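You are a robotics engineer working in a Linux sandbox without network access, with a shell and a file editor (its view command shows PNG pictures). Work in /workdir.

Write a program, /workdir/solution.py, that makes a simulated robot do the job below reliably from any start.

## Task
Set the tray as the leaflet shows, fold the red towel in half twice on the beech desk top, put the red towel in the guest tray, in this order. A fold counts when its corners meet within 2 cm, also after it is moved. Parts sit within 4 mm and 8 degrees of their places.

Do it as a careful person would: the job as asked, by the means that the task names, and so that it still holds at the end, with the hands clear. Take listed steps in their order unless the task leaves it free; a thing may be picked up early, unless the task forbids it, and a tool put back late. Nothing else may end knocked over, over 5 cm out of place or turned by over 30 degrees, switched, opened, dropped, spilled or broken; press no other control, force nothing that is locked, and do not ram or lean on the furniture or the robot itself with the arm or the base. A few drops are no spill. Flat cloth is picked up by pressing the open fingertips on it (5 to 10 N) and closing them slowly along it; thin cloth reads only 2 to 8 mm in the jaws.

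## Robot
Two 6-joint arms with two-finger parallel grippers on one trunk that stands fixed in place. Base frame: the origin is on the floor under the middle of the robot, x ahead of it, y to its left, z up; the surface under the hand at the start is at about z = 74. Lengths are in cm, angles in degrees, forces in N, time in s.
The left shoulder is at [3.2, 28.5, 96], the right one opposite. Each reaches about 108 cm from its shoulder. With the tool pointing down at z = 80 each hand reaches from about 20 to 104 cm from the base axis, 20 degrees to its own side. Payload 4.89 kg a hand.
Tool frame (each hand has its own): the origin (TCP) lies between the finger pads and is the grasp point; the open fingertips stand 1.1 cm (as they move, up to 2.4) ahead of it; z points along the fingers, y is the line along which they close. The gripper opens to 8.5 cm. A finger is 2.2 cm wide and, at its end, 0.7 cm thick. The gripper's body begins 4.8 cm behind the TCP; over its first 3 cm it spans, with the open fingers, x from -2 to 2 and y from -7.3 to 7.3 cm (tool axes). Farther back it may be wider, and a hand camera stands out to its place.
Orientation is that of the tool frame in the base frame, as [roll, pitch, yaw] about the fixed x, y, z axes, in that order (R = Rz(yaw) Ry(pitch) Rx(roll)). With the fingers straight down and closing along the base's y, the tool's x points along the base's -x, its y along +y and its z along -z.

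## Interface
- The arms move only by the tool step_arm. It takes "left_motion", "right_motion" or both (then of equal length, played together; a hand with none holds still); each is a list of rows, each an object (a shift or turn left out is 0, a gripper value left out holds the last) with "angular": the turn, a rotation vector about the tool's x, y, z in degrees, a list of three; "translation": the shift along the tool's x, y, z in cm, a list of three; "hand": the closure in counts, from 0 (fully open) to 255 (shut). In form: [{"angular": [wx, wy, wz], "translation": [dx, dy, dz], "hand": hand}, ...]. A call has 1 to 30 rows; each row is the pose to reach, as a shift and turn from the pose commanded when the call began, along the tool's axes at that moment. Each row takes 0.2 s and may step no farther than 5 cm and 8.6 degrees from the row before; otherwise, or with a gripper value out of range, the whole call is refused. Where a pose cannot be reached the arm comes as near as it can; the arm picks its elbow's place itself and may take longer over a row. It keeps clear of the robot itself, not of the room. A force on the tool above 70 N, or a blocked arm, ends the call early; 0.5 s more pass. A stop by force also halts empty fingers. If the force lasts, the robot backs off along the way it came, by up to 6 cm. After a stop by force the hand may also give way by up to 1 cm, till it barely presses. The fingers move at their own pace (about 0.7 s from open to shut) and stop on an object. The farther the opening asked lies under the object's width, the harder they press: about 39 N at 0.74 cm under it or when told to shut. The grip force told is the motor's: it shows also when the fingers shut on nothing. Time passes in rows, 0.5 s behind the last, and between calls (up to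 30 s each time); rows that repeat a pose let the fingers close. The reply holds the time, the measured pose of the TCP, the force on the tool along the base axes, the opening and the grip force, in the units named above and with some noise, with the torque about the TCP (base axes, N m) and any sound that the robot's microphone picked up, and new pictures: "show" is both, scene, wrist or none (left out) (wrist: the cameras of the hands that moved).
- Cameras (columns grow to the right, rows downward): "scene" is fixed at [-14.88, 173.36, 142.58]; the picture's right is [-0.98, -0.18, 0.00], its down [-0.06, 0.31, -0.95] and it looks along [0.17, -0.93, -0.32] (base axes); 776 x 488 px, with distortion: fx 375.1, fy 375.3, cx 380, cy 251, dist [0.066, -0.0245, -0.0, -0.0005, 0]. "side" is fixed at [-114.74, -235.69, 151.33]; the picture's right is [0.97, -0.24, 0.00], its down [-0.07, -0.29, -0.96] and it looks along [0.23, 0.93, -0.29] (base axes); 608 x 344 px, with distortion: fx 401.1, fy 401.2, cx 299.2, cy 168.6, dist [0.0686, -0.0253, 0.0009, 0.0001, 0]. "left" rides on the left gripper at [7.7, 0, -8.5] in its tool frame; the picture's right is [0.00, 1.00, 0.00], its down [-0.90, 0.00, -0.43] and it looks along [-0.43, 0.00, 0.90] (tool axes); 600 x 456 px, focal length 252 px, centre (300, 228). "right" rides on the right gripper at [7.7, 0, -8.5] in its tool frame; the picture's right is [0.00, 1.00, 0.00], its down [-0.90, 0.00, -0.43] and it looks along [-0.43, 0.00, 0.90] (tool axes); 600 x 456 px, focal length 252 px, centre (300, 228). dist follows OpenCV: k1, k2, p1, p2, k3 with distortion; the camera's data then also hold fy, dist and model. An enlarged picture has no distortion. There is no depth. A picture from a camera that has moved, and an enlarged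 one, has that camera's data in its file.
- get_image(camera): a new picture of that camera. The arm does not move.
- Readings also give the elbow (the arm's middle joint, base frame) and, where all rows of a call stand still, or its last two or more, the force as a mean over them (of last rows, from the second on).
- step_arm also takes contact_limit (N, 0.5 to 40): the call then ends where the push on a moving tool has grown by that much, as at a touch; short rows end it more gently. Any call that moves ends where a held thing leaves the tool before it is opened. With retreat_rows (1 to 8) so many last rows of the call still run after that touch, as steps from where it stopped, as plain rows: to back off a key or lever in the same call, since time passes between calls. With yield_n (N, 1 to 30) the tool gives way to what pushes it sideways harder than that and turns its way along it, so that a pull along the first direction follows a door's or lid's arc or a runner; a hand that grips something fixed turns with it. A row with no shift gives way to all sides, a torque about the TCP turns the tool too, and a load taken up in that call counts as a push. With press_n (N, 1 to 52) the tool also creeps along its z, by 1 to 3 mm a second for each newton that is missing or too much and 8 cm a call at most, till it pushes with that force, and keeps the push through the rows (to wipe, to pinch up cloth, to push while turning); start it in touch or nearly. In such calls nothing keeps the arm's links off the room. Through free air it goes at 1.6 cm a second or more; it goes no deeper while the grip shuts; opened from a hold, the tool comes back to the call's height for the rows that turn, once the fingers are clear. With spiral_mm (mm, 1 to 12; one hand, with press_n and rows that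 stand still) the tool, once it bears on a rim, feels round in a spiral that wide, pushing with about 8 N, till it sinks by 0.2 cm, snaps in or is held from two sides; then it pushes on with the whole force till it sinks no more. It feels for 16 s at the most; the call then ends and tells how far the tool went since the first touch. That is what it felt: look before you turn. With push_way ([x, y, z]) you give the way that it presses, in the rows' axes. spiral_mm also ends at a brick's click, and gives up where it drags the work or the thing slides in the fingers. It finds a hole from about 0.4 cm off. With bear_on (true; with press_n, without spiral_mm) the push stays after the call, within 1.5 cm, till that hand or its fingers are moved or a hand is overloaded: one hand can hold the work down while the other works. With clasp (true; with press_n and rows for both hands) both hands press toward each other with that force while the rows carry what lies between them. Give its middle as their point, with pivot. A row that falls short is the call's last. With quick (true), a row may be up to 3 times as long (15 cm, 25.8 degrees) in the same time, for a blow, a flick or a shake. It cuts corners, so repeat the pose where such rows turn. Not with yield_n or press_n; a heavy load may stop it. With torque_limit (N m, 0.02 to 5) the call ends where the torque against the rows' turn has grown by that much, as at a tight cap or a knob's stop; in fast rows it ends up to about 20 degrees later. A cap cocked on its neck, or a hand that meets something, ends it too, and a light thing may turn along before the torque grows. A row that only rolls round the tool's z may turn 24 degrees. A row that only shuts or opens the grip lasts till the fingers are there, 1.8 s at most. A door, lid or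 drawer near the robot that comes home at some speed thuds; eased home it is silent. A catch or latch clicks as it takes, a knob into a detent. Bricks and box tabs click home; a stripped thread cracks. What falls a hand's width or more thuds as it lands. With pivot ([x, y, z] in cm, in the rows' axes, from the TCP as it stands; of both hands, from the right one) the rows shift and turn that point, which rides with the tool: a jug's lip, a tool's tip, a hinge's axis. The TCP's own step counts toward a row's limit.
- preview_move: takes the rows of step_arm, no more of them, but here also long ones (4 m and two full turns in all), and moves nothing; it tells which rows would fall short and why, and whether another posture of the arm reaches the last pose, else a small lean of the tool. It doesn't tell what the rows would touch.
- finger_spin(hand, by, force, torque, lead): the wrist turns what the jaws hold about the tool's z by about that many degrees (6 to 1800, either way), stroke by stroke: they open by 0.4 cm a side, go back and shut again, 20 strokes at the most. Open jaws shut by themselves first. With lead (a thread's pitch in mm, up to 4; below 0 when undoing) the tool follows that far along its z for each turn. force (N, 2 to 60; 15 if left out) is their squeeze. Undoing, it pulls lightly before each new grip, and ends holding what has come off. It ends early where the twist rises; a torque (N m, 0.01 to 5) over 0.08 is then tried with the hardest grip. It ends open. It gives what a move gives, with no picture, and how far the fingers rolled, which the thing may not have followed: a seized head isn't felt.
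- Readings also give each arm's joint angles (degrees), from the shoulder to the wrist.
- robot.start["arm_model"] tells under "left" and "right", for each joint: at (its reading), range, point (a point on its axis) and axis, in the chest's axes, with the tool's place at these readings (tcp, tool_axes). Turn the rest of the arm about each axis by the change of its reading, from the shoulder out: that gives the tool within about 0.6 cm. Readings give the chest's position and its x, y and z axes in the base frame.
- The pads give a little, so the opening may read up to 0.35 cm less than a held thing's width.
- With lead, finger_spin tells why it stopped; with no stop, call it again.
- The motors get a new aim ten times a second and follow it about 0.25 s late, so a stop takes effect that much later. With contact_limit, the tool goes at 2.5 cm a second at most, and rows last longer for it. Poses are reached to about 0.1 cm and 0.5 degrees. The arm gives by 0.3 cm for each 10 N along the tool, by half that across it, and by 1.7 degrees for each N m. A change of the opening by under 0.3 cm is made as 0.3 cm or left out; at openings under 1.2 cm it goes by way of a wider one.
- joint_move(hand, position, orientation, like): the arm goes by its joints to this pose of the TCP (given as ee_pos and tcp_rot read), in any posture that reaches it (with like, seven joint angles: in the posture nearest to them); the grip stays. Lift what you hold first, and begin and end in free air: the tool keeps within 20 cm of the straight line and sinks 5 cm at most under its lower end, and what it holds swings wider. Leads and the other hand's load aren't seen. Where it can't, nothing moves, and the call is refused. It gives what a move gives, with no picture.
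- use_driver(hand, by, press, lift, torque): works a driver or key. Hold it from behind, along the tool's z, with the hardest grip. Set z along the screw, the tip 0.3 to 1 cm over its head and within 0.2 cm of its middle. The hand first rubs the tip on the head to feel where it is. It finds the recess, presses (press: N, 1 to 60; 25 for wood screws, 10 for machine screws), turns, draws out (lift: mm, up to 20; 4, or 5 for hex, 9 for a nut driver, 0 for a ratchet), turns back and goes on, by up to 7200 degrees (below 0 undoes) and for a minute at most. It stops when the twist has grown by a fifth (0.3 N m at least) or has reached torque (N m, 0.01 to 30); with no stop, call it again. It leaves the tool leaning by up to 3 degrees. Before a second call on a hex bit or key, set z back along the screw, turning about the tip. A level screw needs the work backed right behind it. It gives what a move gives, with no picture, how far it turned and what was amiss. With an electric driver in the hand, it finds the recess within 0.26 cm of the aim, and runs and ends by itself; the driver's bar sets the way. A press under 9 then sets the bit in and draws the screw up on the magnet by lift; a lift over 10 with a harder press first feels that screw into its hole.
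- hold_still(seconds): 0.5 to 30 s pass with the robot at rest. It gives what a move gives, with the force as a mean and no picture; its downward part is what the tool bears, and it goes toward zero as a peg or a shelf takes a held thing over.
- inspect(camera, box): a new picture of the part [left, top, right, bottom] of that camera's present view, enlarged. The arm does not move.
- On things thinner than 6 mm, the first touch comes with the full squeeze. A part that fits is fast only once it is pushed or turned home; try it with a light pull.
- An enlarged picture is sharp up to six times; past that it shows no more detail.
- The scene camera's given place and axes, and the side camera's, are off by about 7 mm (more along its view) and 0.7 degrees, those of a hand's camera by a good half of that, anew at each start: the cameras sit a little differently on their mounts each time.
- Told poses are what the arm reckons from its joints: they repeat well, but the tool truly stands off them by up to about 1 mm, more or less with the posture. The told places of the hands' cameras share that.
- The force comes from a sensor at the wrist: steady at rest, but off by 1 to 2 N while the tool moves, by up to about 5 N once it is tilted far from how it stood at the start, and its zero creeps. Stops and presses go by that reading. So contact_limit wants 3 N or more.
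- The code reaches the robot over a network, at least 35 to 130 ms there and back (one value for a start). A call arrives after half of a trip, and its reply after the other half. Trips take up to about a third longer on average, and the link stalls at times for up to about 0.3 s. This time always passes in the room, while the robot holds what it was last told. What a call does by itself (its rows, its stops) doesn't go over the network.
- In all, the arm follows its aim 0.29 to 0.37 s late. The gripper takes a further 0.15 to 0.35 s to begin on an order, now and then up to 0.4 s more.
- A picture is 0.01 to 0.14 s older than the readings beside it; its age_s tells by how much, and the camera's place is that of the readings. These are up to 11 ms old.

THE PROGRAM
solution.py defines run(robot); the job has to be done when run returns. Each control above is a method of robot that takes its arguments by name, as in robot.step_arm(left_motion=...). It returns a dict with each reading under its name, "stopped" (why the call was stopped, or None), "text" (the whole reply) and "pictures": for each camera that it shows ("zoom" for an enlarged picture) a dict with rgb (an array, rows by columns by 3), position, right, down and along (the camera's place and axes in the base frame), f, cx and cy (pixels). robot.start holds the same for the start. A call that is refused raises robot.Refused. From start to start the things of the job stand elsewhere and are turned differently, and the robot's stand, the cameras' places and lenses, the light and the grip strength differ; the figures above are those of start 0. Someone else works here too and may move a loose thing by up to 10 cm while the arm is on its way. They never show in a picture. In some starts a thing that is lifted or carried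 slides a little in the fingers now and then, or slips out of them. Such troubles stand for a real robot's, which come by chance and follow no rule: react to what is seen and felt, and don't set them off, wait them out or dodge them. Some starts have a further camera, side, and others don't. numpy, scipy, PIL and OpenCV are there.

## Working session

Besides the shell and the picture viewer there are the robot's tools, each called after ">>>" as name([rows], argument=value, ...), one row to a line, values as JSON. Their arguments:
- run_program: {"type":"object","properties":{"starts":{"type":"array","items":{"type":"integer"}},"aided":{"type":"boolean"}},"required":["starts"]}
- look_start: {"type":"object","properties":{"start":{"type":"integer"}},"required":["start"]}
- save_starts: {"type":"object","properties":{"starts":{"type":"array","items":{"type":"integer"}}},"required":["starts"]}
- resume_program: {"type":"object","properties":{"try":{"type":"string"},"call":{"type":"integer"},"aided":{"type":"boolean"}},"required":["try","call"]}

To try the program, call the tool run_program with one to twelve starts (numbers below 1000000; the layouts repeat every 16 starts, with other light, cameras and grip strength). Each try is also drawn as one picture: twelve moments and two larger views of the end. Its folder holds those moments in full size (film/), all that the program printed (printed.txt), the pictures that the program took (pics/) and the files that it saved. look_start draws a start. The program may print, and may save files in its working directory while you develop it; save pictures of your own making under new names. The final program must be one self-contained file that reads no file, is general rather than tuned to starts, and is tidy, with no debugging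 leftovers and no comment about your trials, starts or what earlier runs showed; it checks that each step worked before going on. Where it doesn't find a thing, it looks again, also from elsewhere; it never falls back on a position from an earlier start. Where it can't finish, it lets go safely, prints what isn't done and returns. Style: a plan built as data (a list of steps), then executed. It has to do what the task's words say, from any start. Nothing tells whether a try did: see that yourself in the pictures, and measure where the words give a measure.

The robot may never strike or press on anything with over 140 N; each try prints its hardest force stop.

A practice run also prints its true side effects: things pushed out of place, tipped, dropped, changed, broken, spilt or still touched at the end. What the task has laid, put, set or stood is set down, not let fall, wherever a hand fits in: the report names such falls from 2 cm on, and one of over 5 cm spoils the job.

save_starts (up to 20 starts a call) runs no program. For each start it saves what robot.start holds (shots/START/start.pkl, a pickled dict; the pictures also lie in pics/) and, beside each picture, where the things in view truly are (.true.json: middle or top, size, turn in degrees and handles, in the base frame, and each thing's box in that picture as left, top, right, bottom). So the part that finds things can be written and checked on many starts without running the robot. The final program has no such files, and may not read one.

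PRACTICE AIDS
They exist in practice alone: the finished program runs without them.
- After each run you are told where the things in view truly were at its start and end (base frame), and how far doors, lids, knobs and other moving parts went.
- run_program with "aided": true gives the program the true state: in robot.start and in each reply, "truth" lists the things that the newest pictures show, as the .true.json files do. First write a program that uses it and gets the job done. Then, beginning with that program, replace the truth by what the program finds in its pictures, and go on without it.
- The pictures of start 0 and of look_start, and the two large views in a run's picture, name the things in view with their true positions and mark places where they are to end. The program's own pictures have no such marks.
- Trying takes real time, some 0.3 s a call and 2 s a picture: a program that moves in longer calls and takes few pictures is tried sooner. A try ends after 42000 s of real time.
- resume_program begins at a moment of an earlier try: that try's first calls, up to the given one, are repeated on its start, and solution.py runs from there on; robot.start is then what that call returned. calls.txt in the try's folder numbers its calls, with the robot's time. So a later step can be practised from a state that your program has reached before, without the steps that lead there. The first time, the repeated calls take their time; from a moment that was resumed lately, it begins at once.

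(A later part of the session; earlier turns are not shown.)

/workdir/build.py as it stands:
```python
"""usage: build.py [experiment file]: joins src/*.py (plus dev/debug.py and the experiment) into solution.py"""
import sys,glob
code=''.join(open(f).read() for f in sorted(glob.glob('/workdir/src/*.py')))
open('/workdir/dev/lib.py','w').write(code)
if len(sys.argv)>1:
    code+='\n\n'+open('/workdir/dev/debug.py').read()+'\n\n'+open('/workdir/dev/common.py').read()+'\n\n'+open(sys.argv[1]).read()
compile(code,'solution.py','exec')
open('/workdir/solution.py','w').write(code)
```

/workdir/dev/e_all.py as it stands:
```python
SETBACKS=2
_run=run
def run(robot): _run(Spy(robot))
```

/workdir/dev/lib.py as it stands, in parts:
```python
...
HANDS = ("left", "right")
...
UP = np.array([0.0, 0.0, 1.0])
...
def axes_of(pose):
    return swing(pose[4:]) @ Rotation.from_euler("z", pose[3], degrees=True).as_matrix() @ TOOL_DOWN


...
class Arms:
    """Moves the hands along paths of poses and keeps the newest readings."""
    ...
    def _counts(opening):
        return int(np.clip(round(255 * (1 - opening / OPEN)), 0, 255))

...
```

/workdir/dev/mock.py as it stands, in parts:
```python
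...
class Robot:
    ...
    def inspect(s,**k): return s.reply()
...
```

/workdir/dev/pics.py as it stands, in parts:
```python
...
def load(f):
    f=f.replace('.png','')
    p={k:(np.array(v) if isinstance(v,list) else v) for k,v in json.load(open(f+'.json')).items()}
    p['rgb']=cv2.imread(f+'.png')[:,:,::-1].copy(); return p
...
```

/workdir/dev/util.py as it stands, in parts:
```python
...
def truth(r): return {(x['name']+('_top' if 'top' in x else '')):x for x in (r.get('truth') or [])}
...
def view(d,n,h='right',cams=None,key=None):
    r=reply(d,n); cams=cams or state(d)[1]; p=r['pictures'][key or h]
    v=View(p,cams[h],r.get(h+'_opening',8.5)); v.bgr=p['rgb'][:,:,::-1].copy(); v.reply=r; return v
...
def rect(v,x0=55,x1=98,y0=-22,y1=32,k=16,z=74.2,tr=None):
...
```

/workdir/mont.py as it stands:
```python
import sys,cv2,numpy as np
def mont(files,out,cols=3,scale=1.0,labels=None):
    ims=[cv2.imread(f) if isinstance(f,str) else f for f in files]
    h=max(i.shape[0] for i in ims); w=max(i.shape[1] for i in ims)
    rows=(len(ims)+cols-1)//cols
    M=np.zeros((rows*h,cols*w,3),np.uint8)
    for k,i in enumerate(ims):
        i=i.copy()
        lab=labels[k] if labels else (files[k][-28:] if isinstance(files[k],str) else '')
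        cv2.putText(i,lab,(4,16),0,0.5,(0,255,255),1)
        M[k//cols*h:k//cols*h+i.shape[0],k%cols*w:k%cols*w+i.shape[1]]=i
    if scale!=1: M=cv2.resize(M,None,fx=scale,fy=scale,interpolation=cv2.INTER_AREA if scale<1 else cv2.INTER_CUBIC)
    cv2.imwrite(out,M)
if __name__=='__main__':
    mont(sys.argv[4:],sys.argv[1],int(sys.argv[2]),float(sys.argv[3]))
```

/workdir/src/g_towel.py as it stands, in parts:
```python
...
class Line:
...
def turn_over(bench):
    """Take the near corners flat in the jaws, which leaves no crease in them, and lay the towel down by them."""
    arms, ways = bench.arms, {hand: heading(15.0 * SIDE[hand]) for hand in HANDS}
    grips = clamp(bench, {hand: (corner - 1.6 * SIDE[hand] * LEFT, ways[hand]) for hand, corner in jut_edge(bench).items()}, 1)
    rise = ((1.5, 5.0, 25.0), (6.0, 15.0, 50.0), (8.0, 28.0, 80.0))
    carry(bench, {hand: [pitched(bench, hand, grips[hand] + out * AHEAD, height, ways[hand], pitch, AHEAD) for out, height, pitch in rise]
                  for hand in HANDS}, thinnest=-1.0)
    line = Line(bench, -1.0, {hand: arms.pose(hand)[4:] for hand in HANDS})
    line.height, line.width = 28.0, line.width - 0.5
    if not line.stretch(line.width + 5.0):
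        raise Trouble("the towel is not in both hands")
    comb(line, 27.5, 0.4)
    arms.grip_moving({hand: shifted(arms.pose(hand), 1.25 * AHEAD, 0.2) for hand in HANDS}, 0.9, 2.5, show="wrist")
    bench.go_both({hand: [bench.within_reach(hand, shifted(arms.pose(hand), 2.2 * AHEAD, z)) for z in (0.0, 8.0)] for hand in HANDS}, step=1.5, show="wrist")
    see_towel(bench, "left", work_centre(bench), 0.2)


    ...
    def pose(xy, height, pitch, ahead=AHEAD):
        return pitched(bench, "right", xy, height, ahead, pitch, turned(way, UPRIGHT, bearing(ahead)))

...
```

```bash
cd /workdir && sed -i 's/heading(15.0 \* SIDE\[hand\])/heading(18.0 * SIDE[hand])/' src/g_towel.py && python build.py dev/e_all.py && python dev/mock.py 57.3 -40 1 | grep -v True; python dev/mock.py 62.3 -30.5 2 | grep -v True
cat > dev/e_prev2.py <<'EOF'
def run(robot):
    arms=Arms(robot)
    for f in (1,2):
        P=pickle.load(open('/workdir/dev/poses_%d.pkl'%f,'rb')); bad=0
        for (_,a),(n,b) in zip(P,P[1:]):
            rows={}
            for h in HANDS:
                A=axes_of(arms.pose(h)); p=arms.pose(h)[:3]
                rows[h+'_motion']=[dict(translation=(A.T@(s[h][0]+dz*UP-p)).tolist(),angular=Rotation.from_matrix(A.T@s[h][1]).as_rotvec(degrees=True).tolist(),hand=arms._counts(s[h][2])) for s,dz in ((a,0),(b,0))]
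            try: t=robot.preview_move(**rows)['text']
            except robot.Refused as e: t='short refused '+str(e)
            if 'short' in t: bad+=1; print(f,n,[b[h][0].round().tolist() for h in HANDS],t[:260].replace('\n',' '))
        print(f,len(P),'poses',bad,'short')
EOF
python build.py dev/e_prev2.py
```

```text
(no output)
```

>>> run_program(starts=[52], aided=true)

```text
start 52: the program ran to its end; ended at 15 s after 186 calls; force stops 0; side effects: none; picture: runs/034_start52/film.png
truly, at the start (base frame, cm): clay cup middle [89.7, -16.5, 77.6], turned 9.0 degrees; tea strainer middle [76.1, -21.8, 76.4], turned -131.0 degrees; clay lid middle [64.5, -9.8, 75.5], turned 168.0 degrees; sugar pot middle [78.2, -13.1, 76.8], turned -149.0 degrees; red towel middle [78.2, 17.1, 75.7], its own corners [[71.7, 15.3, 74.1], [76.5, 7.4, 74.1], [88.9, 26.3, 74.1], [73.6, 33.4, 74.1]], 36% lying open; beech desk top top [87.8, -6.0, 74.0], turned -90.0 degrees; guest tray top [74.0, -40.5, 74.5], turned -90.0 degrees
truly, at the end (base frame, cm): clay cup middle [89.7, -16.5, 77.6], turned 9.0 degrees; tea strainer middle [76.1, -21.8, 76.4], turned -131.0 degrees; clay lid middle [64.5, -9.8, 75.5], turned 168.0 degrees; sugar pot middle [78.2, -13.1, 76.8], turned -149.0 degrees; red towel middle [78.2, 17.1, 75.7], its own corners [[71.7, 15.3, 74.1], [76.5, 7.4, 74.1], [88.9, 26.3, 74.1], [73.6, 33.4, 74.1]], 36% lying open; beech desk top top [87.8, -6.0, 74.0], turned -90.0 degrees; guest tray top [74.0, -40.5, 74.5], turned -90.0 degrees
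1 94 poses 0 short
2 94 poses 0 short
```

```bash
cd /workdir && for d in runs/033_start*; do echo "== $d"; sed -n '/STEP spread/,/STEP smooth/p' $d/log.txt | grep -E "inspect|TRUTH|SETBACK|pinched|stretched|open\?" | sed -E 's/ [0-9]+s inspect.*//; s/TRUTH \[\[.*\]\] sides//; s/ diag.*//; s/open\? share//' | cut -c1-70 | tr '\n' '|' | sed 's/  */ /g' | cut -c1-800; echo; grep -m1 -A1 "press_n=6.0" $d/log.txt | tail -1; done; python build.py dev/e_all.py
```

```text
== runs/033_start52
#68| 9.2 16.9 / 18.2 22.6| pinched [0.19]|#77| 25.4 14.7 / 20.5 29.6| pinched [0.27]| stretched to 43.9|#89| 24.2 24.7 / 36.7 32.9| pinched [0.27, 0.15]| stretched to 30.2|#103| 27.2 27.0 / 32.1 35.2| 0.88 [59.4 21.7] [ 61.6 -11. ] length 32.7 bow -0.6 4.2|SETBACK the towel is not in the right hand|#113| 27.6 24.0 / 39.2 34.9| 0.91 [61.3 26.9] [ 63.1 -11.4] length 38.4 bow -1.5 5.4| 0.91 [61.3 26.9] [ 63.1 -11.4] length 38.4 bow -1.5 5.4|

      towel [[55.2, -13.5, 72.8], [82.1, -12.8, 74.1], [81.0, 25.4, 74.8], [54.9, 25.7, 73.4]] 0.95 75.4
== runs/033_start53
#55| 10.1 16.1 / 12.1 24.0| pinched [0.68]|#63| 13.8 20.2 / 14.3 18.6| pinched [0.41]| stretched to 39.6|#74| 13.2 24.3 / 27.3 37.1| pinched [0.32]|#82| 14.4 16.6 / 30.4 35.6| pinched [0.48]| stretched to 43.9|#93| 24.1 22.7 / 33.0 38.2| pinched [0.32, 0.24]| stretched to 32.8|#106| 24.9 20.9 / 39.0 37.8| 0.83 [64.1 23.4] [ 61.1 -15.1] length 38.7 bow -2.2 1.5| 0.83 [64.1 23.4] [ 61.1 -15.1] length 38.7 bow -2.2 1.5|#119| 26.2 26.5 / 38.5 38.6| 0.98 [54. 25.8] [ 54. -14.1] length 39.9 bow 0.8 -0.2| pinched [0.32, 0.27]| stretched to 34.8|#131| 25.2 26.5 / 39.4 35.9| 0.93 [59.8 23.5] [ 61.1 -15.8] length 39.3 bow -0.9 2.9| 0.93 [59.8 23.5] [ 61.1 -15.8] length 39.3 bow -0.9 2.9|

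      towel [[55.4, -13.5, 73.3], [80.9, -13.2, 74.1], [81.7, 25.4, 75.4], [55.5, 25.3, 73.9]] 0.94 75.4
== runs/033_start55
#59| 10.6 17.5 / 18.5 26.2| pinched [0.2]|#67| 16.8 11.7 / 28.8 34.5| pinched [0.92]| stretched to 43.7|#78| 26.9 26.3 / 36.2 37.3| pinched [0.29, 0.29]| stretched to 34.5|#91| 23.9 25.6 / 39.5 38.2| 0.90 [60.4 24.2] [ 62.3 -14.4] length 38.7 bow -1.6 4.0| 0.90 [60.4 24.2] [ 62.3 -14.4] length 38.7 bow -1.6 4.0|

      towel [[55.7, -13.9, 72.6], [81.4, -14.1, 74.1], [82.0, 24.9, 74.3], [54.8, 25.6, 73.6]] 0.94 74.8
== runs/033_start56
#55| 9.1 13.8 / 18.4 24.2| pinched [0.76]|#63| 12.8 15.8 / 26.2 30.0| pinched [0.28]| stretched to 42.2|#74| 17.9 19.6 / 33.8 37.5| pinched [0.28, 0.28]| stretched to 32.1|#86| 25.4 20.3 / 39.2 35.9| 0.87 [65.1 27.1] [ 61.8 -11.8] length 39.1 bow -0.7 -3.5| 0.87 [65.1 27.1] [ 61.8 -11.8] length 39.1 bow -0.7 -3.5|

      towel [[55.5, -13.7, 73.4], [82.0, -13.0, 74.1], [82.0, 25.8, 74.1], [55.3, 25.2, 73.1]] 0.98 75.1
== runs/033_start57
#59| 9.9 17.0 / 4.6 25.1| pinched [0.33]|#67| 16.1 21.6 / 19.2 26.8| pinched [0.33]| stretched to 40.5|#78| 21.5 20.4 / 37.7 37.8| pinched [0.22, 0.22]| stretched to 34.8|#90| 25.8 26.2 / 39.1 37.3| 0.95 [60.2 23.7] [ 61. -15.5] length 39.3 bow -1.1 1.8| 0.95 [60.2 23.7] [ 61. -15.5] length 39.3 bow -1.1 1.8|

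      towel [[56.0, -13.9, 72.7], [82.0, -13.1, 74.2], [81.7, 25.6, 74.5], [54.8, 25.2, 74.2]] 0.96 75.1
== runs/033_start58
#55| 9.7 20.4 / 5.3 27.6| pinched [0.23]|#63| 19.6 23.2 / 22.4 30.2| pinched [0.39]| stretched to 43.9|#74| 24.0 22.5 / 34.1 36.7| pinched [0.23, 0.23]| stretched to 34.1|#87| 26.8 24.2 / 38.6 38.2| 0.95 [60.5 23.4] [ 60.8 -15.8] length 39.1 bow -1.1 1.8| 0.95 [60.5 23.4] [ 60.8 -15.8] length 39.1 bow -1.1 1.8|#112| 27.0 27.0 / 38.9 38.7| 1.01 [53.7 26.2] [ 54.3 -14.5] length 40.8 bow 0.3 1.1| pinched [0.31, 0.23]| stretched to 34.4|#124| 25.6 25.7 / 39.1 35.4| 0.93 [60.3 24.5] [ 61. -14.8] length 39.3 bow -1.0 1.6| 0.93 [60.3 24.5] [ 61. -14.8] length 39.3 bow -1.0 1.6|

      towel [[55.3, -13.9, 73.2], [82.1, -12.7, 74.6], [81.8, 26.0, 74.6], [55.0, 25.5, 74.2]] 0.96 74.8
```

>>> run_program(starts=[52,53,55,56,57,58], aided=true)

```text
start 52: the program ran to its end; ended at 433 s after 177 calls; force stops 0; side effects: none; picture: runs/035_start52/film.png
truly, at the start (base frame, cm): clay cup middle [89.7, -16.5, 77.6], turned 9.0 degrees; tea strainer middle [76.1, -21.8, 76.4], turned -131.0 degrees; clay lid middle [64.5, -9.8, 75.5], turned 168.0 degrees; sugar pot middle [78.2, -13.1, 76.8], turned -149.0 degrees; red towel middle [78.2, 17.1, 75.7], its own corners [[71.7, 15.3, 74.1], [76.5, 7.4, 74.1], [88.9, 26.3, 74.1], [73.6, 33.4, 74.1]], 36% lying open; beech desk top top [87.8, -6.0, 74.0], turned -90.0 degrees; guest tray top [74.0, -40.5, 74.5], turned -90.0 degrees
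truly, at the end (base frame, cm): clay cup middle [92.1, -45.0, 78.1], turned 10.0 degrees; tea strainer middle [92.1, -45.0, 80.1], turned -146.0 degrees; clay lid middle [92.2, -44.9, 83.4], turned 168.0 degrees; sugar pot middle [92.1, -35.5, 77.3], turned -144.0 degrees; red towel middle [72.2, -39.2, 75.6], its own corners [[64.4, -47.0, 75.0], [65.0, -44.7, 74.6], [66.1, -48.1, 74.7], [64.7, -47.2, 75.0]], 24% lying open; beech desk top top [87.8, -6.0, 74.0], turned -90.0 degrees; guest tray top [74.0, -40.5, 74.5], turned -90.0 degrees; guest tray middle [79.6, -40.5, 75.0], turned -90.0 degrees
once more: the clay cup is not where it was
once more: the right hand was stopped: stopped in row 4 (right hand): the held thing left the tool; the commanded pose is now the measured one

start 53: the program ran to its end; ended at 1327 s after 461 calls; force stops 0; side effects: none; picture: runs/035_start53/film.png
truly, at the start (base frame, cm): clay cup middle [84.5, -23.9, 77.6], turned -34.0 degrees; tea strainer middle [74.6, -9.5, 76.4], turned -85.0 degrees; clay lid middle [71.9, -18.9, 75.5], turned 94.0 degrees; sugar pot middle [83.0, -13.6, 76.8], turned 22.0 degrees; red towel middle [81.9, 25.1, 75.9], its own corners [[73.5, 22.8, 74.1], [80.5, 15.5, 74.1], [90.8, 37.2, 74.1], [75.0, 34.7, 75.5]], 31% lying open; beech desk top top [87.8, -6.0, 74.0], turned -90.0 degrees; guest tray top [74.0, -40.5, 74.5], turned -90.0 degrees; guest tray middle [79.6, -40.5, 75.0], turned -90.0 degrees
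truly, at the end (base frame, cm): clay cup middle [92.1, -45.0, 78.1], turned -24.0 degrees; tea strainer middle [92.1, -45.1, 80.1], turned -85.0 degrees; clay lid middle [92.2, -45.1, 83.4], turned 94.0 degrees; sugar pot middle [92.0, -35.5, 77.3], turned 26.0 degrees; red towel middle [66.5, 5.5, 74.8], its own corners [[62.2, 23.4, 75.2], [76.1, 1.5, 75.0], [75.3, -4.6, 74.1], [65.2, 20.4, 74.4]], 29% lying open; beech desk top top [87.8, -6.0, 74.0], turned -90.0 degrees; guest tray top [74.0, -40.5, 74.5], turned -90.0 degrees; guest tray middle [79.6, -40.5, 75.0], turned -90.0 degrees
setback in 'fold it in half': the towel does not lie as it should
setback in 'spread the towel out': the towel does not lie as it should
setback in 'spread the towel out': the towel does not lie as it should
not done: spread the towel out; smooth its corners; fold it in half; fold it in half again; lay it in the tray

start 55: the program ran to its end; ended at 510 s after 202 calls; force stops 0; side effects: none; picture: runs/035_start55/film.png
truly, at the start (base frame, cm): clay cup middle [77.9, -9.0, 77.6], turned 172.0 degrees; tea strainer middle [74.5, 1.8, 76.4], turned -169.0 degrees; clay lid middle [67.6, -20.4, 75.5], turned 95.0 degrees; sugar pot middle [86.2, -10.3, 76.8], turned 37.0 degrees; red towel middle [77.7, 31.7, 75.9], its own corners [[68.5, 29.3, 74.4], [75.3, 21.2, 74.1], [89.0, 43.5, 74.1], [72.0, 47.5, 74.1]], 37% lying open; beech desk top top [87.8, -1.0, 74.0], turned -90.0 degrees; guest tray top [74.0, -35.5, 74.5], turned -90.0 degrees
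truly, at the end (base frame, cm): clay cup middle [92.1, -40.0, 78.1], turned -176.0 degrees; tea strainer middle [92.1, -39.9, 80.1], turned -169.0 degrees; clay lid middle [92.0, -39.9, 83.4], turned 95.0 degrees; sugar pot middle [92.0, -30.5, 77.3], turned 42.0 degrees; red towel middle [64.4, -3.5, 74.5], its own corners [[55.9, 2.7, 75.1], [56.5, -11.4, 74.1], [57.1, -12.2, 74.3], [57.0, -10.7, 74.4]], 28% lying open; beech desk top top [87.8, -1.0, 74.0], turned -90.0 degrees; guest tray top [74.0, -35.5, 74.5], turned -90.0 degrees; guest tray middle [79.6, -35.5, 75.0], turned -90.0 degrees
once more: the clay cup is not where it was
setback in 'lay it in the tray': the jaws did not close on all layers of the towel, or not on them alone
setback in 'lay it in the tray': the jaws did not close on all layers of the towel, or not on them alone
setback in 'lay it in the tray': the jaws did not close on all layers of the towel, or not on them alone
not done: lay it in the tray

start 56: the program ran to its end; ended at 876 s after 328 calls; force stops 0; side effects: none; picture: runs/035_start56/film.png
truly, at the start (base frame, cm): clay cup middle [91.0, -14.1, 77.6], turned 164.0 degrees; tea strainer middle [88.6, -4.6, 76.4], turned 30.0 degrees; clay lid middle [71.3, -16.0, 75.5], turned 136.0 degrees; sugar pot middle [73.3, 1.9, 76.8], turned 103.0 degrees; red towel middle [74.4, 28.1, 75.7], its own corners [[67.5, 28.3, 74.1], [70.7, 19.8, 74.1], [87.4, 37.3, 74.1], [75.8, 44.7, 74.1]], 36% lying open; beech desk top top [87.8, -1.0, 74.0], turned -90.0 degrees; guest tray top [74.0, -35.5, 74.5], turned -90.0 degrees; guest tray middle [79.6, -35.5, 75.0], turned -90.0 degrees
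truly, at the end (base frame, cm): clay cup middle [92.1, -39.9, 78.1], turned -175.0 degrees; tea strainer middle [92.0, -39.9, 80.1], turned 30.0 degrees; clay lid middle [92.1, -40.0, 83.4], turned 137.0 degrees; sugar pot middle [92.0, -30.6, 77.3], turned 109.0 degrees; red towel middle [66.1, 5.5, 74.2], its own corners [[59.8, -10.0, 74.1], [55.5, 17.1, 72.3], [54.3, 16.9, 74.3], [59.9, -9.3, 75.3]], 51% lying open; beech desk top top [87.8, -1.0, 74.0], turned -90.0 degrees; guest tray top [74.0, -35.5, 74.5], turned -90.0 degrees; guest tray middle [79.6, -35.5, 75.0], turned -90.0 degrees
setback in 'fold it in half': the towel does not lie as it should
setback in 'fold it in half again': the towel does not lie as it should
setback in 'fold it in half': the towel does not lie as it should
not done: fold it in half; fold it in half again; lay it in the tray

start 57: the program ran to its end; ended at 890 s after 338 calls; force stops 0; side effects: none; picture: runs/035_start57/film.png
truly, at the start (base frame, cm): clay cup middle [91.6, -14.2, 77.6], turned 56.0 degrees; tea strainer middle [82.6, -15.1, 76.4], turned -84.0 degrees; clay lid middle [78.0, -4.6, 75.5], turned -129.0 degrees; sugar pot middle [77.2, -24.0, 76.8], turned -35.0 degrees; red towel middle [81.0, 28.9, 75.7], its own corners [[74.4, 28.2, 74.1], [77.7, 18.9, 74.1], [90.4, 40.5, 74.1], [75.4, 32.6, 74.9]], 30% lying open; beech desk top top [87.8, -6.0, 74.0], turned -90.0 degrees; guest tray top [74.0, -40.5, 74.5], turned -90.0 degrees; guest tray middle [79.6, -40.5, 75.0], turned -90.0 degrees
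truly, at the end (base frame, cm): clay cup middle [92.1, -44.9, 78.1], turned 56.0 degrees; tea strainer middle [92.0, -44.8, 80.1], turned -83.0 degrees; clay lid middle [92.0, -44.7, 83.4], turned -129.0 degrees; sugar pot middle [92.0, -35.4, 77.3], turned -30.0 degrees; red towel middle [66.2, 5.3, 74.2], its own corners [[54.3, 16.8, 72.9], [59.9, -9.4, 75.9], [60.2, -10.4, 74.4], [55.0, 16.3, 72.6]], 51% lying open; beech desk top top [87.8, -6.0, 74.0], turned -90.0 degrees; guest tray top [74.0, -40.5, 74.5], turned -90.0 degrees; guest tray middle [79.6, -40.5, 75.0], turned -90.0 degrees
setback in 'fold it in half': the towel does not lie as it should
setback in 'fold it in half again': the towel does not lie as it should
setback in 'fold it in half': the towel does not lie as it should
not done: fold it in half; fold it in half again; lay it in the tray

start 58: the program ran to its end; ended at 468 s after 183 calls; force stops 0; side effects: none; picture: runs/035_start58/film.png
truly, at the start (base frame, cm): clay cup middle [79.5, -14.2, 77.6], turned -123.0 degrees; tea strainer middle [90.8, -11.9, 76.4], turned -154.0 degrees; clay lid middle [67.1, -9.8, 75.5], turned 21.0 degrees; sugar pot middle [75.7, -23.7, 76.8], turned 76.0 degrees; red towel middle [81.2, 21.5, 75.9], its own corners [[73.9, 20.5, 74.2], [78.0, 11.7, 74.1], [95.3, 33.2, 74.1], [76.6, 25.1, 74.6]], 32% lying open; beech desk top top [87.8, -6.0, 74.0], turned -90.0 degrees; guest tray top [74.0, -40.5, 74.5], turned -90.0 degrees; guest tray middle [79.6, -40.5, 75.0], turned -90.0 degrees
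truly, at the end (base frame, cm): clay cup middle [92.2, -45.0, 78.1], turned -123.0 degrees; tea strainer middle [92.3, -45.1, 80.1], turned -154.0 degrees; clay lid middle [92.3, -45.2, 83.4], turned 21.0 degrees; sugar pot middle [92.1, -35.5, 77.3], turned 80.0 degrees; red towel middle [65.2, -3.6, 74.4], its own corners [[55.1, -10.1, 74.8], [57.0, -10.1, 74.1], [57.0, -10.7, 74.3], [55.6, -10.4, 74.1]], 27% lying open; beech desk top top [87.8, -6.0, 74.0], turned -90.0 degrees; guest tray top [74.0, -40.5, 74.5], turned -90.0 degrees; guest tray middle [79.6, -40.5, 75.0], turned -90.0 degrees
setback in 'lay it in the tray': the jaws did not close on all layers of the towel, or not on them alone
setback in 'lay it in the tray': the jaws did not close on all layers of the towel, or not on them alone
setback in 'lay it in the tray': the jaws did not close on all layers of the towel, or not on them alone
not done: lay it in the tray
```

```bash
cd /workdir
cat > dev/rep2.sh <<'EOF'
# rep2.sh RUN_start [from] : compact story
for d in "$@"; do echo "== $d"; sed -n "/STEP ${FROM:-smooth}/,\$p" /workdir/runs/$d/log.txt | grep -E "inspect|TRUTH|STEP|SETBACK|pinched|stretched|clamped|halved|quartered|flat\?|overhang|slide|stowed" | uniq | sed -E 's/ [0-9]+s inspect.*//; s/TRUTH \[\[.*\]\] sides//; s/ diag / d /; s/np.float[0-9]+//g; s/  +/ /g; s/\[ /[/g; s/ \]/]/g; s/^ //; s/share //; s/stretched to/str/' | cut -c1-100 | tr '\n' '|' | sed 's/|STEP/\nSTEP/g' | cut -c1-${W:-900} | head -${N:-40}; echo; done
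EOF
sh dev/rep2.sh 035_start52 035_start55 035_start58; N=6 sh dev/rep2.sh 035_start56 035_start57; N=3 sh dev/rep2.sh 035_start53
```

```text
== 035_start52
STEP smooth its corners|clamped [0.19, 0.15]|str 38.9|#117|27.8 27.6 / 39.3 39.7 d 48.6 47.8 all 48.62|flat? 1.02 [27.2 39.3] short [0.4 -0.2 -0.1 -0.3]
STEP fold it in half|pinched [0.23, 0.23]|str 24.7|#129|27.8 27.5 / 1.0 0.8 d 28.5 26.8 all 28.54|halved? 0.524 [65.8 5.5] [20.44 27.54] 11.7 [19.24 19.88] 28.26 [0.4 0.7 0.8 0.3]
STEP fold it in half again|overhang 4.24|slide [73.8 7.2] [0.7 -3.2] -4.7|#134|27.8 27.5 / 1.1 0.8 d 28.6 26.7 all 28.57|overhang 1.90|clamped [0.23]|#155|0.8 1.8 / 1.2 0.7 d 0.7 1.4 all 1.77|quartered? 0.259 [66.6 -4.1] [20.38 13.29] -0.4 19.5 13.25 [0.3 -0.1 1.3 0.2]
STEP lay it in the tray|overhang -0.49|slide [68.8 0.2] [-3.2 -0.] -1.6|#161|1.4 1.7 / 0.5 0.6 d 1.4 1.5 all 1.71|overhang 3.76|slide [66.3 0.5] [1. 0.] -1.0|#166|1.5 1.6 / 0.3 0.8 d 1.5 1.5 all 1.63|overhang 3.26|clamped [0.42]|#177|2.4 1.7 / 0.4 3.6 d 2.0 2.5 all 3.57|stowed? [11.75 10.]|quartered? 0.260 [72.5 -39.2] [19.17 14.23] 4.4 17.51 15.03 [-1. 1.1 0.1 1.8]|

== 035_start55
STEP smooth its corners|clamped [0.15, 0.15]|str 37.7|#128|26.6 26.4 / 38.2 39.4 d 47.5 46.5 all 47.46|flat? 1.01 [27. 38.9] short [0.8 0.2 -0.1 0.4]
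STEP fold it in half|pinched [0.29, 0.29]|str 24.5|#140|27.6 26.5 / 2.6 0.8 d 28.2 25.9 all 28.25|halved? 0.532 [65.5 5.5] [20.45 27.74] 12.2 [19.25 19.69] 28.92 [0.1 0.7 1.2 0.3]
STEP fold it in half again|overhang 4.72|slide [73.5 7.3] [0.9 -4.1] -5.2|#145|27.6 26.3 / 2.3 0.8 d 28.2 25.6 all 28.20|overhang 2.02|clamped [0.15]|#166|15.7 1.5 / 14.9 0.9 d 16.3 0.8 all 16.30|quartered? 0.280 [66.7 -3.6] [20.6 14.37] -5.1 19.83 15.05 [0.7 -0.2 1.6 0.7]
STEP lay it in the tray|overhang -0.47|slide [69.5 1.1] [-3.8 -0.] 3.1|#171|14.1 1.6 / 13.4 1.0 d 15.0 0.8 all 14.96|overhang 3.01|clamped [0.33]|SETBACK the jaws did not close on all layers of the towel, or not on them alone|#182|14.1 1.5 / 13.6 1.1 d 15.1 0.8 all 15.07|quartered? 0.295 [64.1 -3.6] [20.78 14.84] -2.6 21.22 16.05 [1.2 -0.3 0.7 1.1]
STEP lay it in the tray|overhang 3.24|clamped [0.33]|SETBACK the jaws did not close on all layers of the towel, or not on them alone|#193|14.0 1.5 / 13.5 1.1 d 15.0 0.8 all 14.97|quartered? 0.295 [64. -3.6] [20.89 14.8] -2.8 21.18 16.06 [1.2 -0.2 0.8 1.1]
STEP lay it in the tray|overhang 3.20|clamped [0.33]|SETBACK the jaws did not close on all layers of the towel, or not on them alone|

== 035_start58
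STEP smooth its corners|clamped [0.21, 0.21]|str 38.5|#104|27.4 27.4 / 39.2 39.6 d 48.0 48.0 all 48.02|flat? 1.02 [27.2 39.] short [0.2 -0. 0.2 -0.1]
STEP fold it in half|pinched [0.23, 0.23]|str 24.5|#116|27.8 27.7 / 0.8 0.7 d 28.4 27.1 all 28.36|halved? 0.532 [65.8 5.6] [20.6 27.68] 12.0 [19.32 20.32] 28.24 [0.4 1.1 0.8 0.6]
STEP fold it in half again|overhang 4.41|slide [73.9 7.3] [0.8 -3.5] -5.0|#121|27.7 27.6 / 0.8 0.7 d 28.3 27.0 all 28.28|overhang 2.18|clamped [0.23]|#142|1.6 1.4 / 0.8 0.7 d 1.2 1.4 all 1.62|quartered? 0.271 [66.9 -4.3] [20.77 13.86] 1.0 19.76 13.74 [0.2 0.4 1.2 0.5]
STEP lay it in the tray|overhang -0.74|slide [69.2 0.4] [-3.2 -0.] -3.0|#147|2.0 1.5 / 0.7 0.6 d 2.0 1.5 all 1.99|overhang 3.50|slide [66.7 0.7] [0.9 0.] -2.1|#152|2.0 1.6 / 0.7 0.6 d 2.0 1.5 all 2.05|overhang 3.00|clamped [0.31]|SETBACK the jaws did not close on all layers of the towel, or not on them alone|#163|2.0 1.5 / 0.8 0.6 d 2.0 1.4 all 2.03|quartered? 0.285 [64.9 -3.6] [21.1 13.97] -2.2 21.62 14.42 [0.6 0.3 -0.1 0.8]
STEP lay it in the tray|overhang 3.01|clamped [0.36]|SETBACK the jaws did not close on all layers of the towel, or not on them alone|#174|2.0 1.5 / 0.8 0.6 d 2.0 1.4 all 2.03|quartered? 0.288 [64.9 -3.6] [21.11 14.03] -2.1 21.62 15.03 [0.6 0.1 -0.1 0.8]
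STEP lay it in the tray|overhang 3.01|clamped [0.31]|SETBACK the jaws did not close on all layers of the towel, or not on them alone|

== 035_start56
STEP smooth its corners|clamped [0.2, 0.2]|str 38.8|#103|27.2 27.3 / 39.0 39.2 d 47.7 47.6 all 47.74|flat? 1.02 [27. 39.3] short [0.2 0.4 0.2 -0.2]
STEP fold it in half|pinched [0.24, 0.24]|str 24.4|#115|27.7 27.2 / 0.7 0.2 d 27.8 27.1 all 27.81|halved? 0.534 [65.6 5.6] [20.6 27.55] 11.6 [19.39 20.57] 28.88 [0.2 0.1 1.2 0.1]|SETBACK the towel does not lie as it should|#121|27.7 27.2 / 0.7 0.2 d 27.8 27.1 all 27.81|flat? 0.54 [20.6 27.5] short [6.6 6.5 7.7 6.5]
STEP spread the towel out|#123|27.7 27.2 / 0.7 0.2 d 27.8 27.1 all 27.81|pinched [0.2]|#132|24.2 21.0 / 1.6 4.6 d 21.9 23.1 all 24.15|pinched [0.32]|str 30.2|#143|26.5 26.1 / 2.1 2.5 d 26.6 26.1 all 26.62|pinched [0.36]|#152|19.5 21.0 / 1.0 6.4 d 21.8 18.7 all 21.76|pinched [0.6]|str 30.8|#163|24.5 25.9 / 2.1 2.3 d 26.3 24.1 all 26.27|pinched [1.12]|#171|14.1 19.1 / 30.0 23.2 d 11.1 41.2 all 41.20|pinched [0.32]|str 44.0|#183|22.4 25.8 / 37.8 34.9 d 16.9 43.8 all 43.79|pinched [0.24, 0.36]|str 34.1|#196|25.1 26.6 / 36.7 38.7 d 46.5 44.9 all 46.50
STEP smooth its corners|clamped [0.2, 0.16]|str 38.1|#214|26.9 26.9 / 39.2 38.7 d 48.0 46.6 all 47.97|flat? 1.02 [27.3 38.9] short [0.3 0.5 0.1 -0.]
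STEP fold it in half|pinched [0.24, 0.24]|str 24.8|#226|27.6 27.6 / 0.8 1.6 d 26.9 28.3 all 28.32|halved? 0.517 [65.8 6.] [20.08 27.27] 9.8 [19.59 19.63] 28.3 [0.9 0. 1. -0.2]
STEP fold it in half again|overhang 3.68|slide [73.7 7.4] [0.4 -2.1] -2.8|#233|27.7 27.7 / 0.8 1.4 d 27.0 28.4 all 28.40|overhang 1.98|clamped [0.16]|#254|22.7 1.2 / 0.8 23.2 d 0.8 23.2 all 23.22|quartered? 0.303 [67.1 0.3] [19.77 17.2] 11.2 19.83 15.25 [3.2 2.3 0.7 0.1]|SETBACK the towel does not lie as it should|#260|22.7 1.2 / 0.8 23.2 d 0.8 23.2 all 23.22|halved? 0.305 [67.2 0.4] [19.77 17.28] 11.6 [20.05 13.56] 15.3 [3.1 2.3 0.7 0.1]|flat? 0.31 [19.8 17.3] short [13.3 12.6 11. 10.4]

== 035_start57
STEP smooth its corners|clamped [0.15, 0.18]|str 38.3|#103|26.9 27.1 / 39.3 39.5 d 47.8 47.7 all 47.78|flat? 1.02 [27.2 39.1] short [0.5 0.1 0.3 0.2]
STEP fold it in half|pinched [0.22, 0.22]|str 24.6|#115|27.6 27.3 / 1.2 0.5 d 28.0 26.9 all 27.96|halved? 0.531 [65.6 5.4] [20.52 27.56] 11.6 [19.5 20.49] 27.9 [0.3 1.4 0.9 0.2]|SETBACK the towel does not lie as it should|#121|27.6 27.3 / 1.2 0.5 d 28.0 26.9 all 27.96|flat? 0.53 [20.6 27.5] short [6.7 7.8 7.5 6.5]
STEP spread the towel out|#123|27.6 27.3 / 1.2 0.5 d 28.0 26.9 all 27.96|pinched [0.22]|#131|18.1 23.4 / 7.3 10.2 d 28.3 13.8 all 28.26|pinched [0.3]|str 33.6|#142|25.9 27.4 / 11.4 13.0 d 37.4 15.1 all 37.41|pinched [0.22, 0.33]|str 38.0|#155|25.6 26.9 / 28.4 37.9 d 43.0 11.3 all 43.00|pinched [0.33]|#163|15.8 22.4 / 15.4 38.8 d 32.8 16.5 all 38.80|pinched [0.33]|str 33.8|#174|25.3 21.3 / 31.9 38.3 d 42.4 41.4 all 42.44
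STEP smooth its corners|clamped [0.15, 0.18]|str 39.6|#191|27.4 25.6 / 39.5 38.2 d 47.2 46.8 all 47.24|flat? 1.00 [27. 38.6] short [0.4 0.5 0.5 0.]
STEP fold it in half|pinched [0.3, 0.22]|str 24.5|#203|27.8 27.4 / 1.4 2.1 d 28.0 27.3 all 27.97|halved? 0.510 [65.9 5.6] [20.1 27.25] 11.4 [18.83 19.93] 27.33 [0.7 0.6 1.3 0.4]
STEP fold it in half again|overhang 3.89|slide [73.8 7.2] [0.5 -2.5] -4.1|#209|27.7 27.3 / 1.6 2.0 d 27.9 27.2 all 27.89|overhang 1.52|slide [74.7 5.2] [-0.3 2.1] 3.4|#214|27.7 27.3 / 1.5 1.9 d 27.9 27.2 all 27.90|overhang 2.29|clamped [0.15]|#234|23.9 1.5 / 1.6 25.2 d 2.8 24.3 all 25.24|quartered? 0.311 [68.9 0.4] [19.92 17.6] 11.0 20.35 15.65 [2.8 2.9 -0.1 0.5]|SETBACK the towel does not lie as it should|#240|23.9 1.5 / 1.6 25.2 d 2.8 24.3 all 25.24|halved? 0.313 [68.9 0.6] [19.96 17.99] 11.9 [20.29 13.76] 15.47 [2.8 3.3 -0.1 0.5]|flat? 0.31 [20. 18.] short [12.7 13.3 9.8 10.5]

== 035_start53
STEP smooth its corners|clamped [0.2, 0.15]|str 39.2|#125|26.8 27.4 / 39.6 38.1 d 48.5 46.2 all 48.51|flat? 1.01 [27. 39.] short [0.5 -0.2 1.2 -0.4]|clamped [0.15, 0.2]|str 39.1|#142|26.8 26.8 / 39.8 38.6 d 48.4 46.6 all 48.37|flat? 0.99 [26.8 38.7] short [-0.2 0.9 0.2 0.4]
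STEP fold it in half|pinched [0.24, 0.24]|str 24.5|#155|27.3 27.5 / 0.6 2.3 d 28.0 26.8 all 28.01|halved? 0.522 [65.9 5.7] [20.56 27.11] 11.4 [19.44 20.57] 27.75 [0.2 0.5 1. 0.1]|SETBACK the towel does not lie as it should|#161|27.3 27.5 / 0.6 2.3 d 28.0 26.8 all 28.01|flat? 0.52 [20.5 27.] short [6.7 7.1 7.5 6.6]
STEP spread the towel out|#163|27.3 27.5 / 0.6 2.3 d 28.0 26.8 all 28.01|pinched [0.32]|#172|13.8 20.5 / 2.9 4.4 d 18.3 16.1 all 20.46|pinched [0.48]|str 29.8|#183|21.7 25.9 / 3.4 3.0 d 23.9 23.9 all 25.94|pinched [0.41]|#192|19.6 23.3 / 1.4 2.9 d 22.0 21.0 all 23.31|pinched [0.27]|str 30.4|#203|21.6 23.8 / 2.8 3.3 d 24.8 20.7 all 24.76|pinched [0.27]|#212|21.2 19.2 / 4.8 3.6 d 18.5 22.4 all 22.35|pinched [0.32]|str 30.5|#223|22.9 26.8 / 2.1 2.6 d 25.4 24.3 all 26.83|pinched [0.32]|#232|18.0 17.2 / 1.0 2.0 d 17.2 17.9 all 18.01|pinched [0.36]|str 30.4|#243|24.8 25.6 / 1.9 1.9 d 26.4 24.0 all 26.39|pinched [0.41]|#253|22.9 25.2 / 3.0 2.0 d 24.8 23.3 all 25.17|pinched [0.32]|str 30.7|#264|25.9 27.3 / 6.1 4.9 d 30.8 22.5 all 30.78|pinched [0.27]|#274|20.9 19.2 / 3.3 1.9 d 19.9 20.4 all 20.85|pinched [0.53]|str 30.2|#285|24.0 25.9 / 1.7 2.9 d 26.9 23.0 all 26.88|pinched [0.32]|#295|21.3 20.7
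```

```bash
cd /workdir/dev && cat > sh4.py <<'EOF'
"""sh4.py k cols dx dy RUN_start:n,n ...: rectified zooms centred on the towel"""
from util import *
k=float(sys.argv[1]); ims=[]; names=[]; dx,dy=map(int,sys.argv[3:5])
for a in sys.argv[5:]:
    r,ns=a.split(':'); d='/workdir/runs/'+r; log=open(d+'/log.txt').read()
    for n in ns.split(','):
        h=re.search(r'^#%s .*inspect.* camera=(\w+)'%n,log,re.M).group(1)
        v=view(d,int(n),h,key='zoom'); c=truth(v.reply)['red towel']['middle']; x0,y0=int(c[0]-dx/2),int(c[1]-dy/2)
        ims.append(rect(v,x0,x0+dx,y0,y0+dy,k=k,z=74.4)); names.append(r.split('start')[-1]+' #'+n)
mont(ims,'/workdir/view/a.png',int(sys.argv[2]),1.0,names)
EOF
python sh4.py 13 4 27 34 035_start52:134,155,166,177 035_start58:116,121,142,152 035_start55:140,145,166 035_start56:233; for s in 52:134,155,166,177 58:116,121,142,152 55:128,140,145 56:226,233 57:209,214; do for n in $(echo ${s#*:} | tr , ' '); do echo -n "${s%:*} #$n "; grep -A3 "^#$n " ../runs/035_start${s%:*}/log.txt | grep -m1 TRUTH | sed -E 's/ *TRUTH //; s/ sides.*//'; done; done
```

```text
52 #134 [[56.3,16.9,74.5],[58.5,-10.8,74.1],[58.3,-11.6,74.2],[56.3,15.8,74.5]]
52 #155 [[58.1,-11.4,74.3],[58.8,-11.0,74.1],[58.7,-11.7,74.3],[57.5,-10.4,74.3]]
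52 #166 [[55.2,-10.3,74.4],[56.7,-10.4,74.1],[56.5,-11.1,74.3],[55.3,-10.0,74.3]]
52 #177 [[64.4,-47.0,75.0],[65.0,-44.7,74.6],[66.1,-48.1,74.7],[64.7,-47.2,75.0]]
58 #116 [[54.2,17.7,73.4],[59.7,-9.5,74.1],[59.7,-10.1,74.5],[53.9,17.0,73.5]]
58 #121 [[56.4,16.8,74.4],[58.6,-10.8,74.1],[58.5,-11.4,74.5],[56.0,16.1,74.4]]
58 #142 [[57.9,-11.6,74.7],[59.1,-10.7,74.1],[59.0,-11.4,74.3],[57.7,-11.0,74.2]]
58 #152 [[55.2,-10.0,74.6],[57.1,-10.1,74.1],[57.1,-10.7,74.3],[55.6,-10.3,74.1]]
55 #128 [[87.4,-13.0,74.1],[60.8,-14.3,74.2],[59.1,25.1,74.3],[85.5,25.1,75.1]]
55 #140 [[54.3,17.5,72.8],[59.6,-9.6,74.1],[60.1,-10.1,74.4],[54.7,15.8,74.7]]
55 #145 [[56.6,16.3,74.1],[58.4,-11.2,74.1],[58.9,-11.8,74.4],[57.4,14.4,75.2]]
56 #226 [[59.2,-8.6,74.1],[56.0,18.8,73.8],[54.8,17.9,74.4],[59.5,-9.3,74.4]]
56 #233 [[59.3,-8.9,74.1],[57.1,18.7,74.1],[56.0,17.9,74.4],[59.5,-9.6,74.4]]
57 #209 [[61.4,-11.0,74.1],[57.4,16.4,74.1],[55.8,16.3,75.3],[59.9,-10.7,74.4]]
57 #214 [[63.1,-10.4,74.1],[56.6,16.5,74.1],[55.1,16.3,75.3],[61.6,-10.2,74.4]]Traceback (most recent call last):
  File "/workdir/dev/sh4.py", line 8, in <module>
    v=view(d,int(n),h,key='zoom'); c=truth(v.reply)['red towel']['middle']; x0,y0=int(c[0]-dx/2),int(c[1]-dy/2)
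                                     ~~~~~~~~~~~~~~~~~~~~~~~~~~~^^^^^^^^^^
KeyError: 'middle'
```

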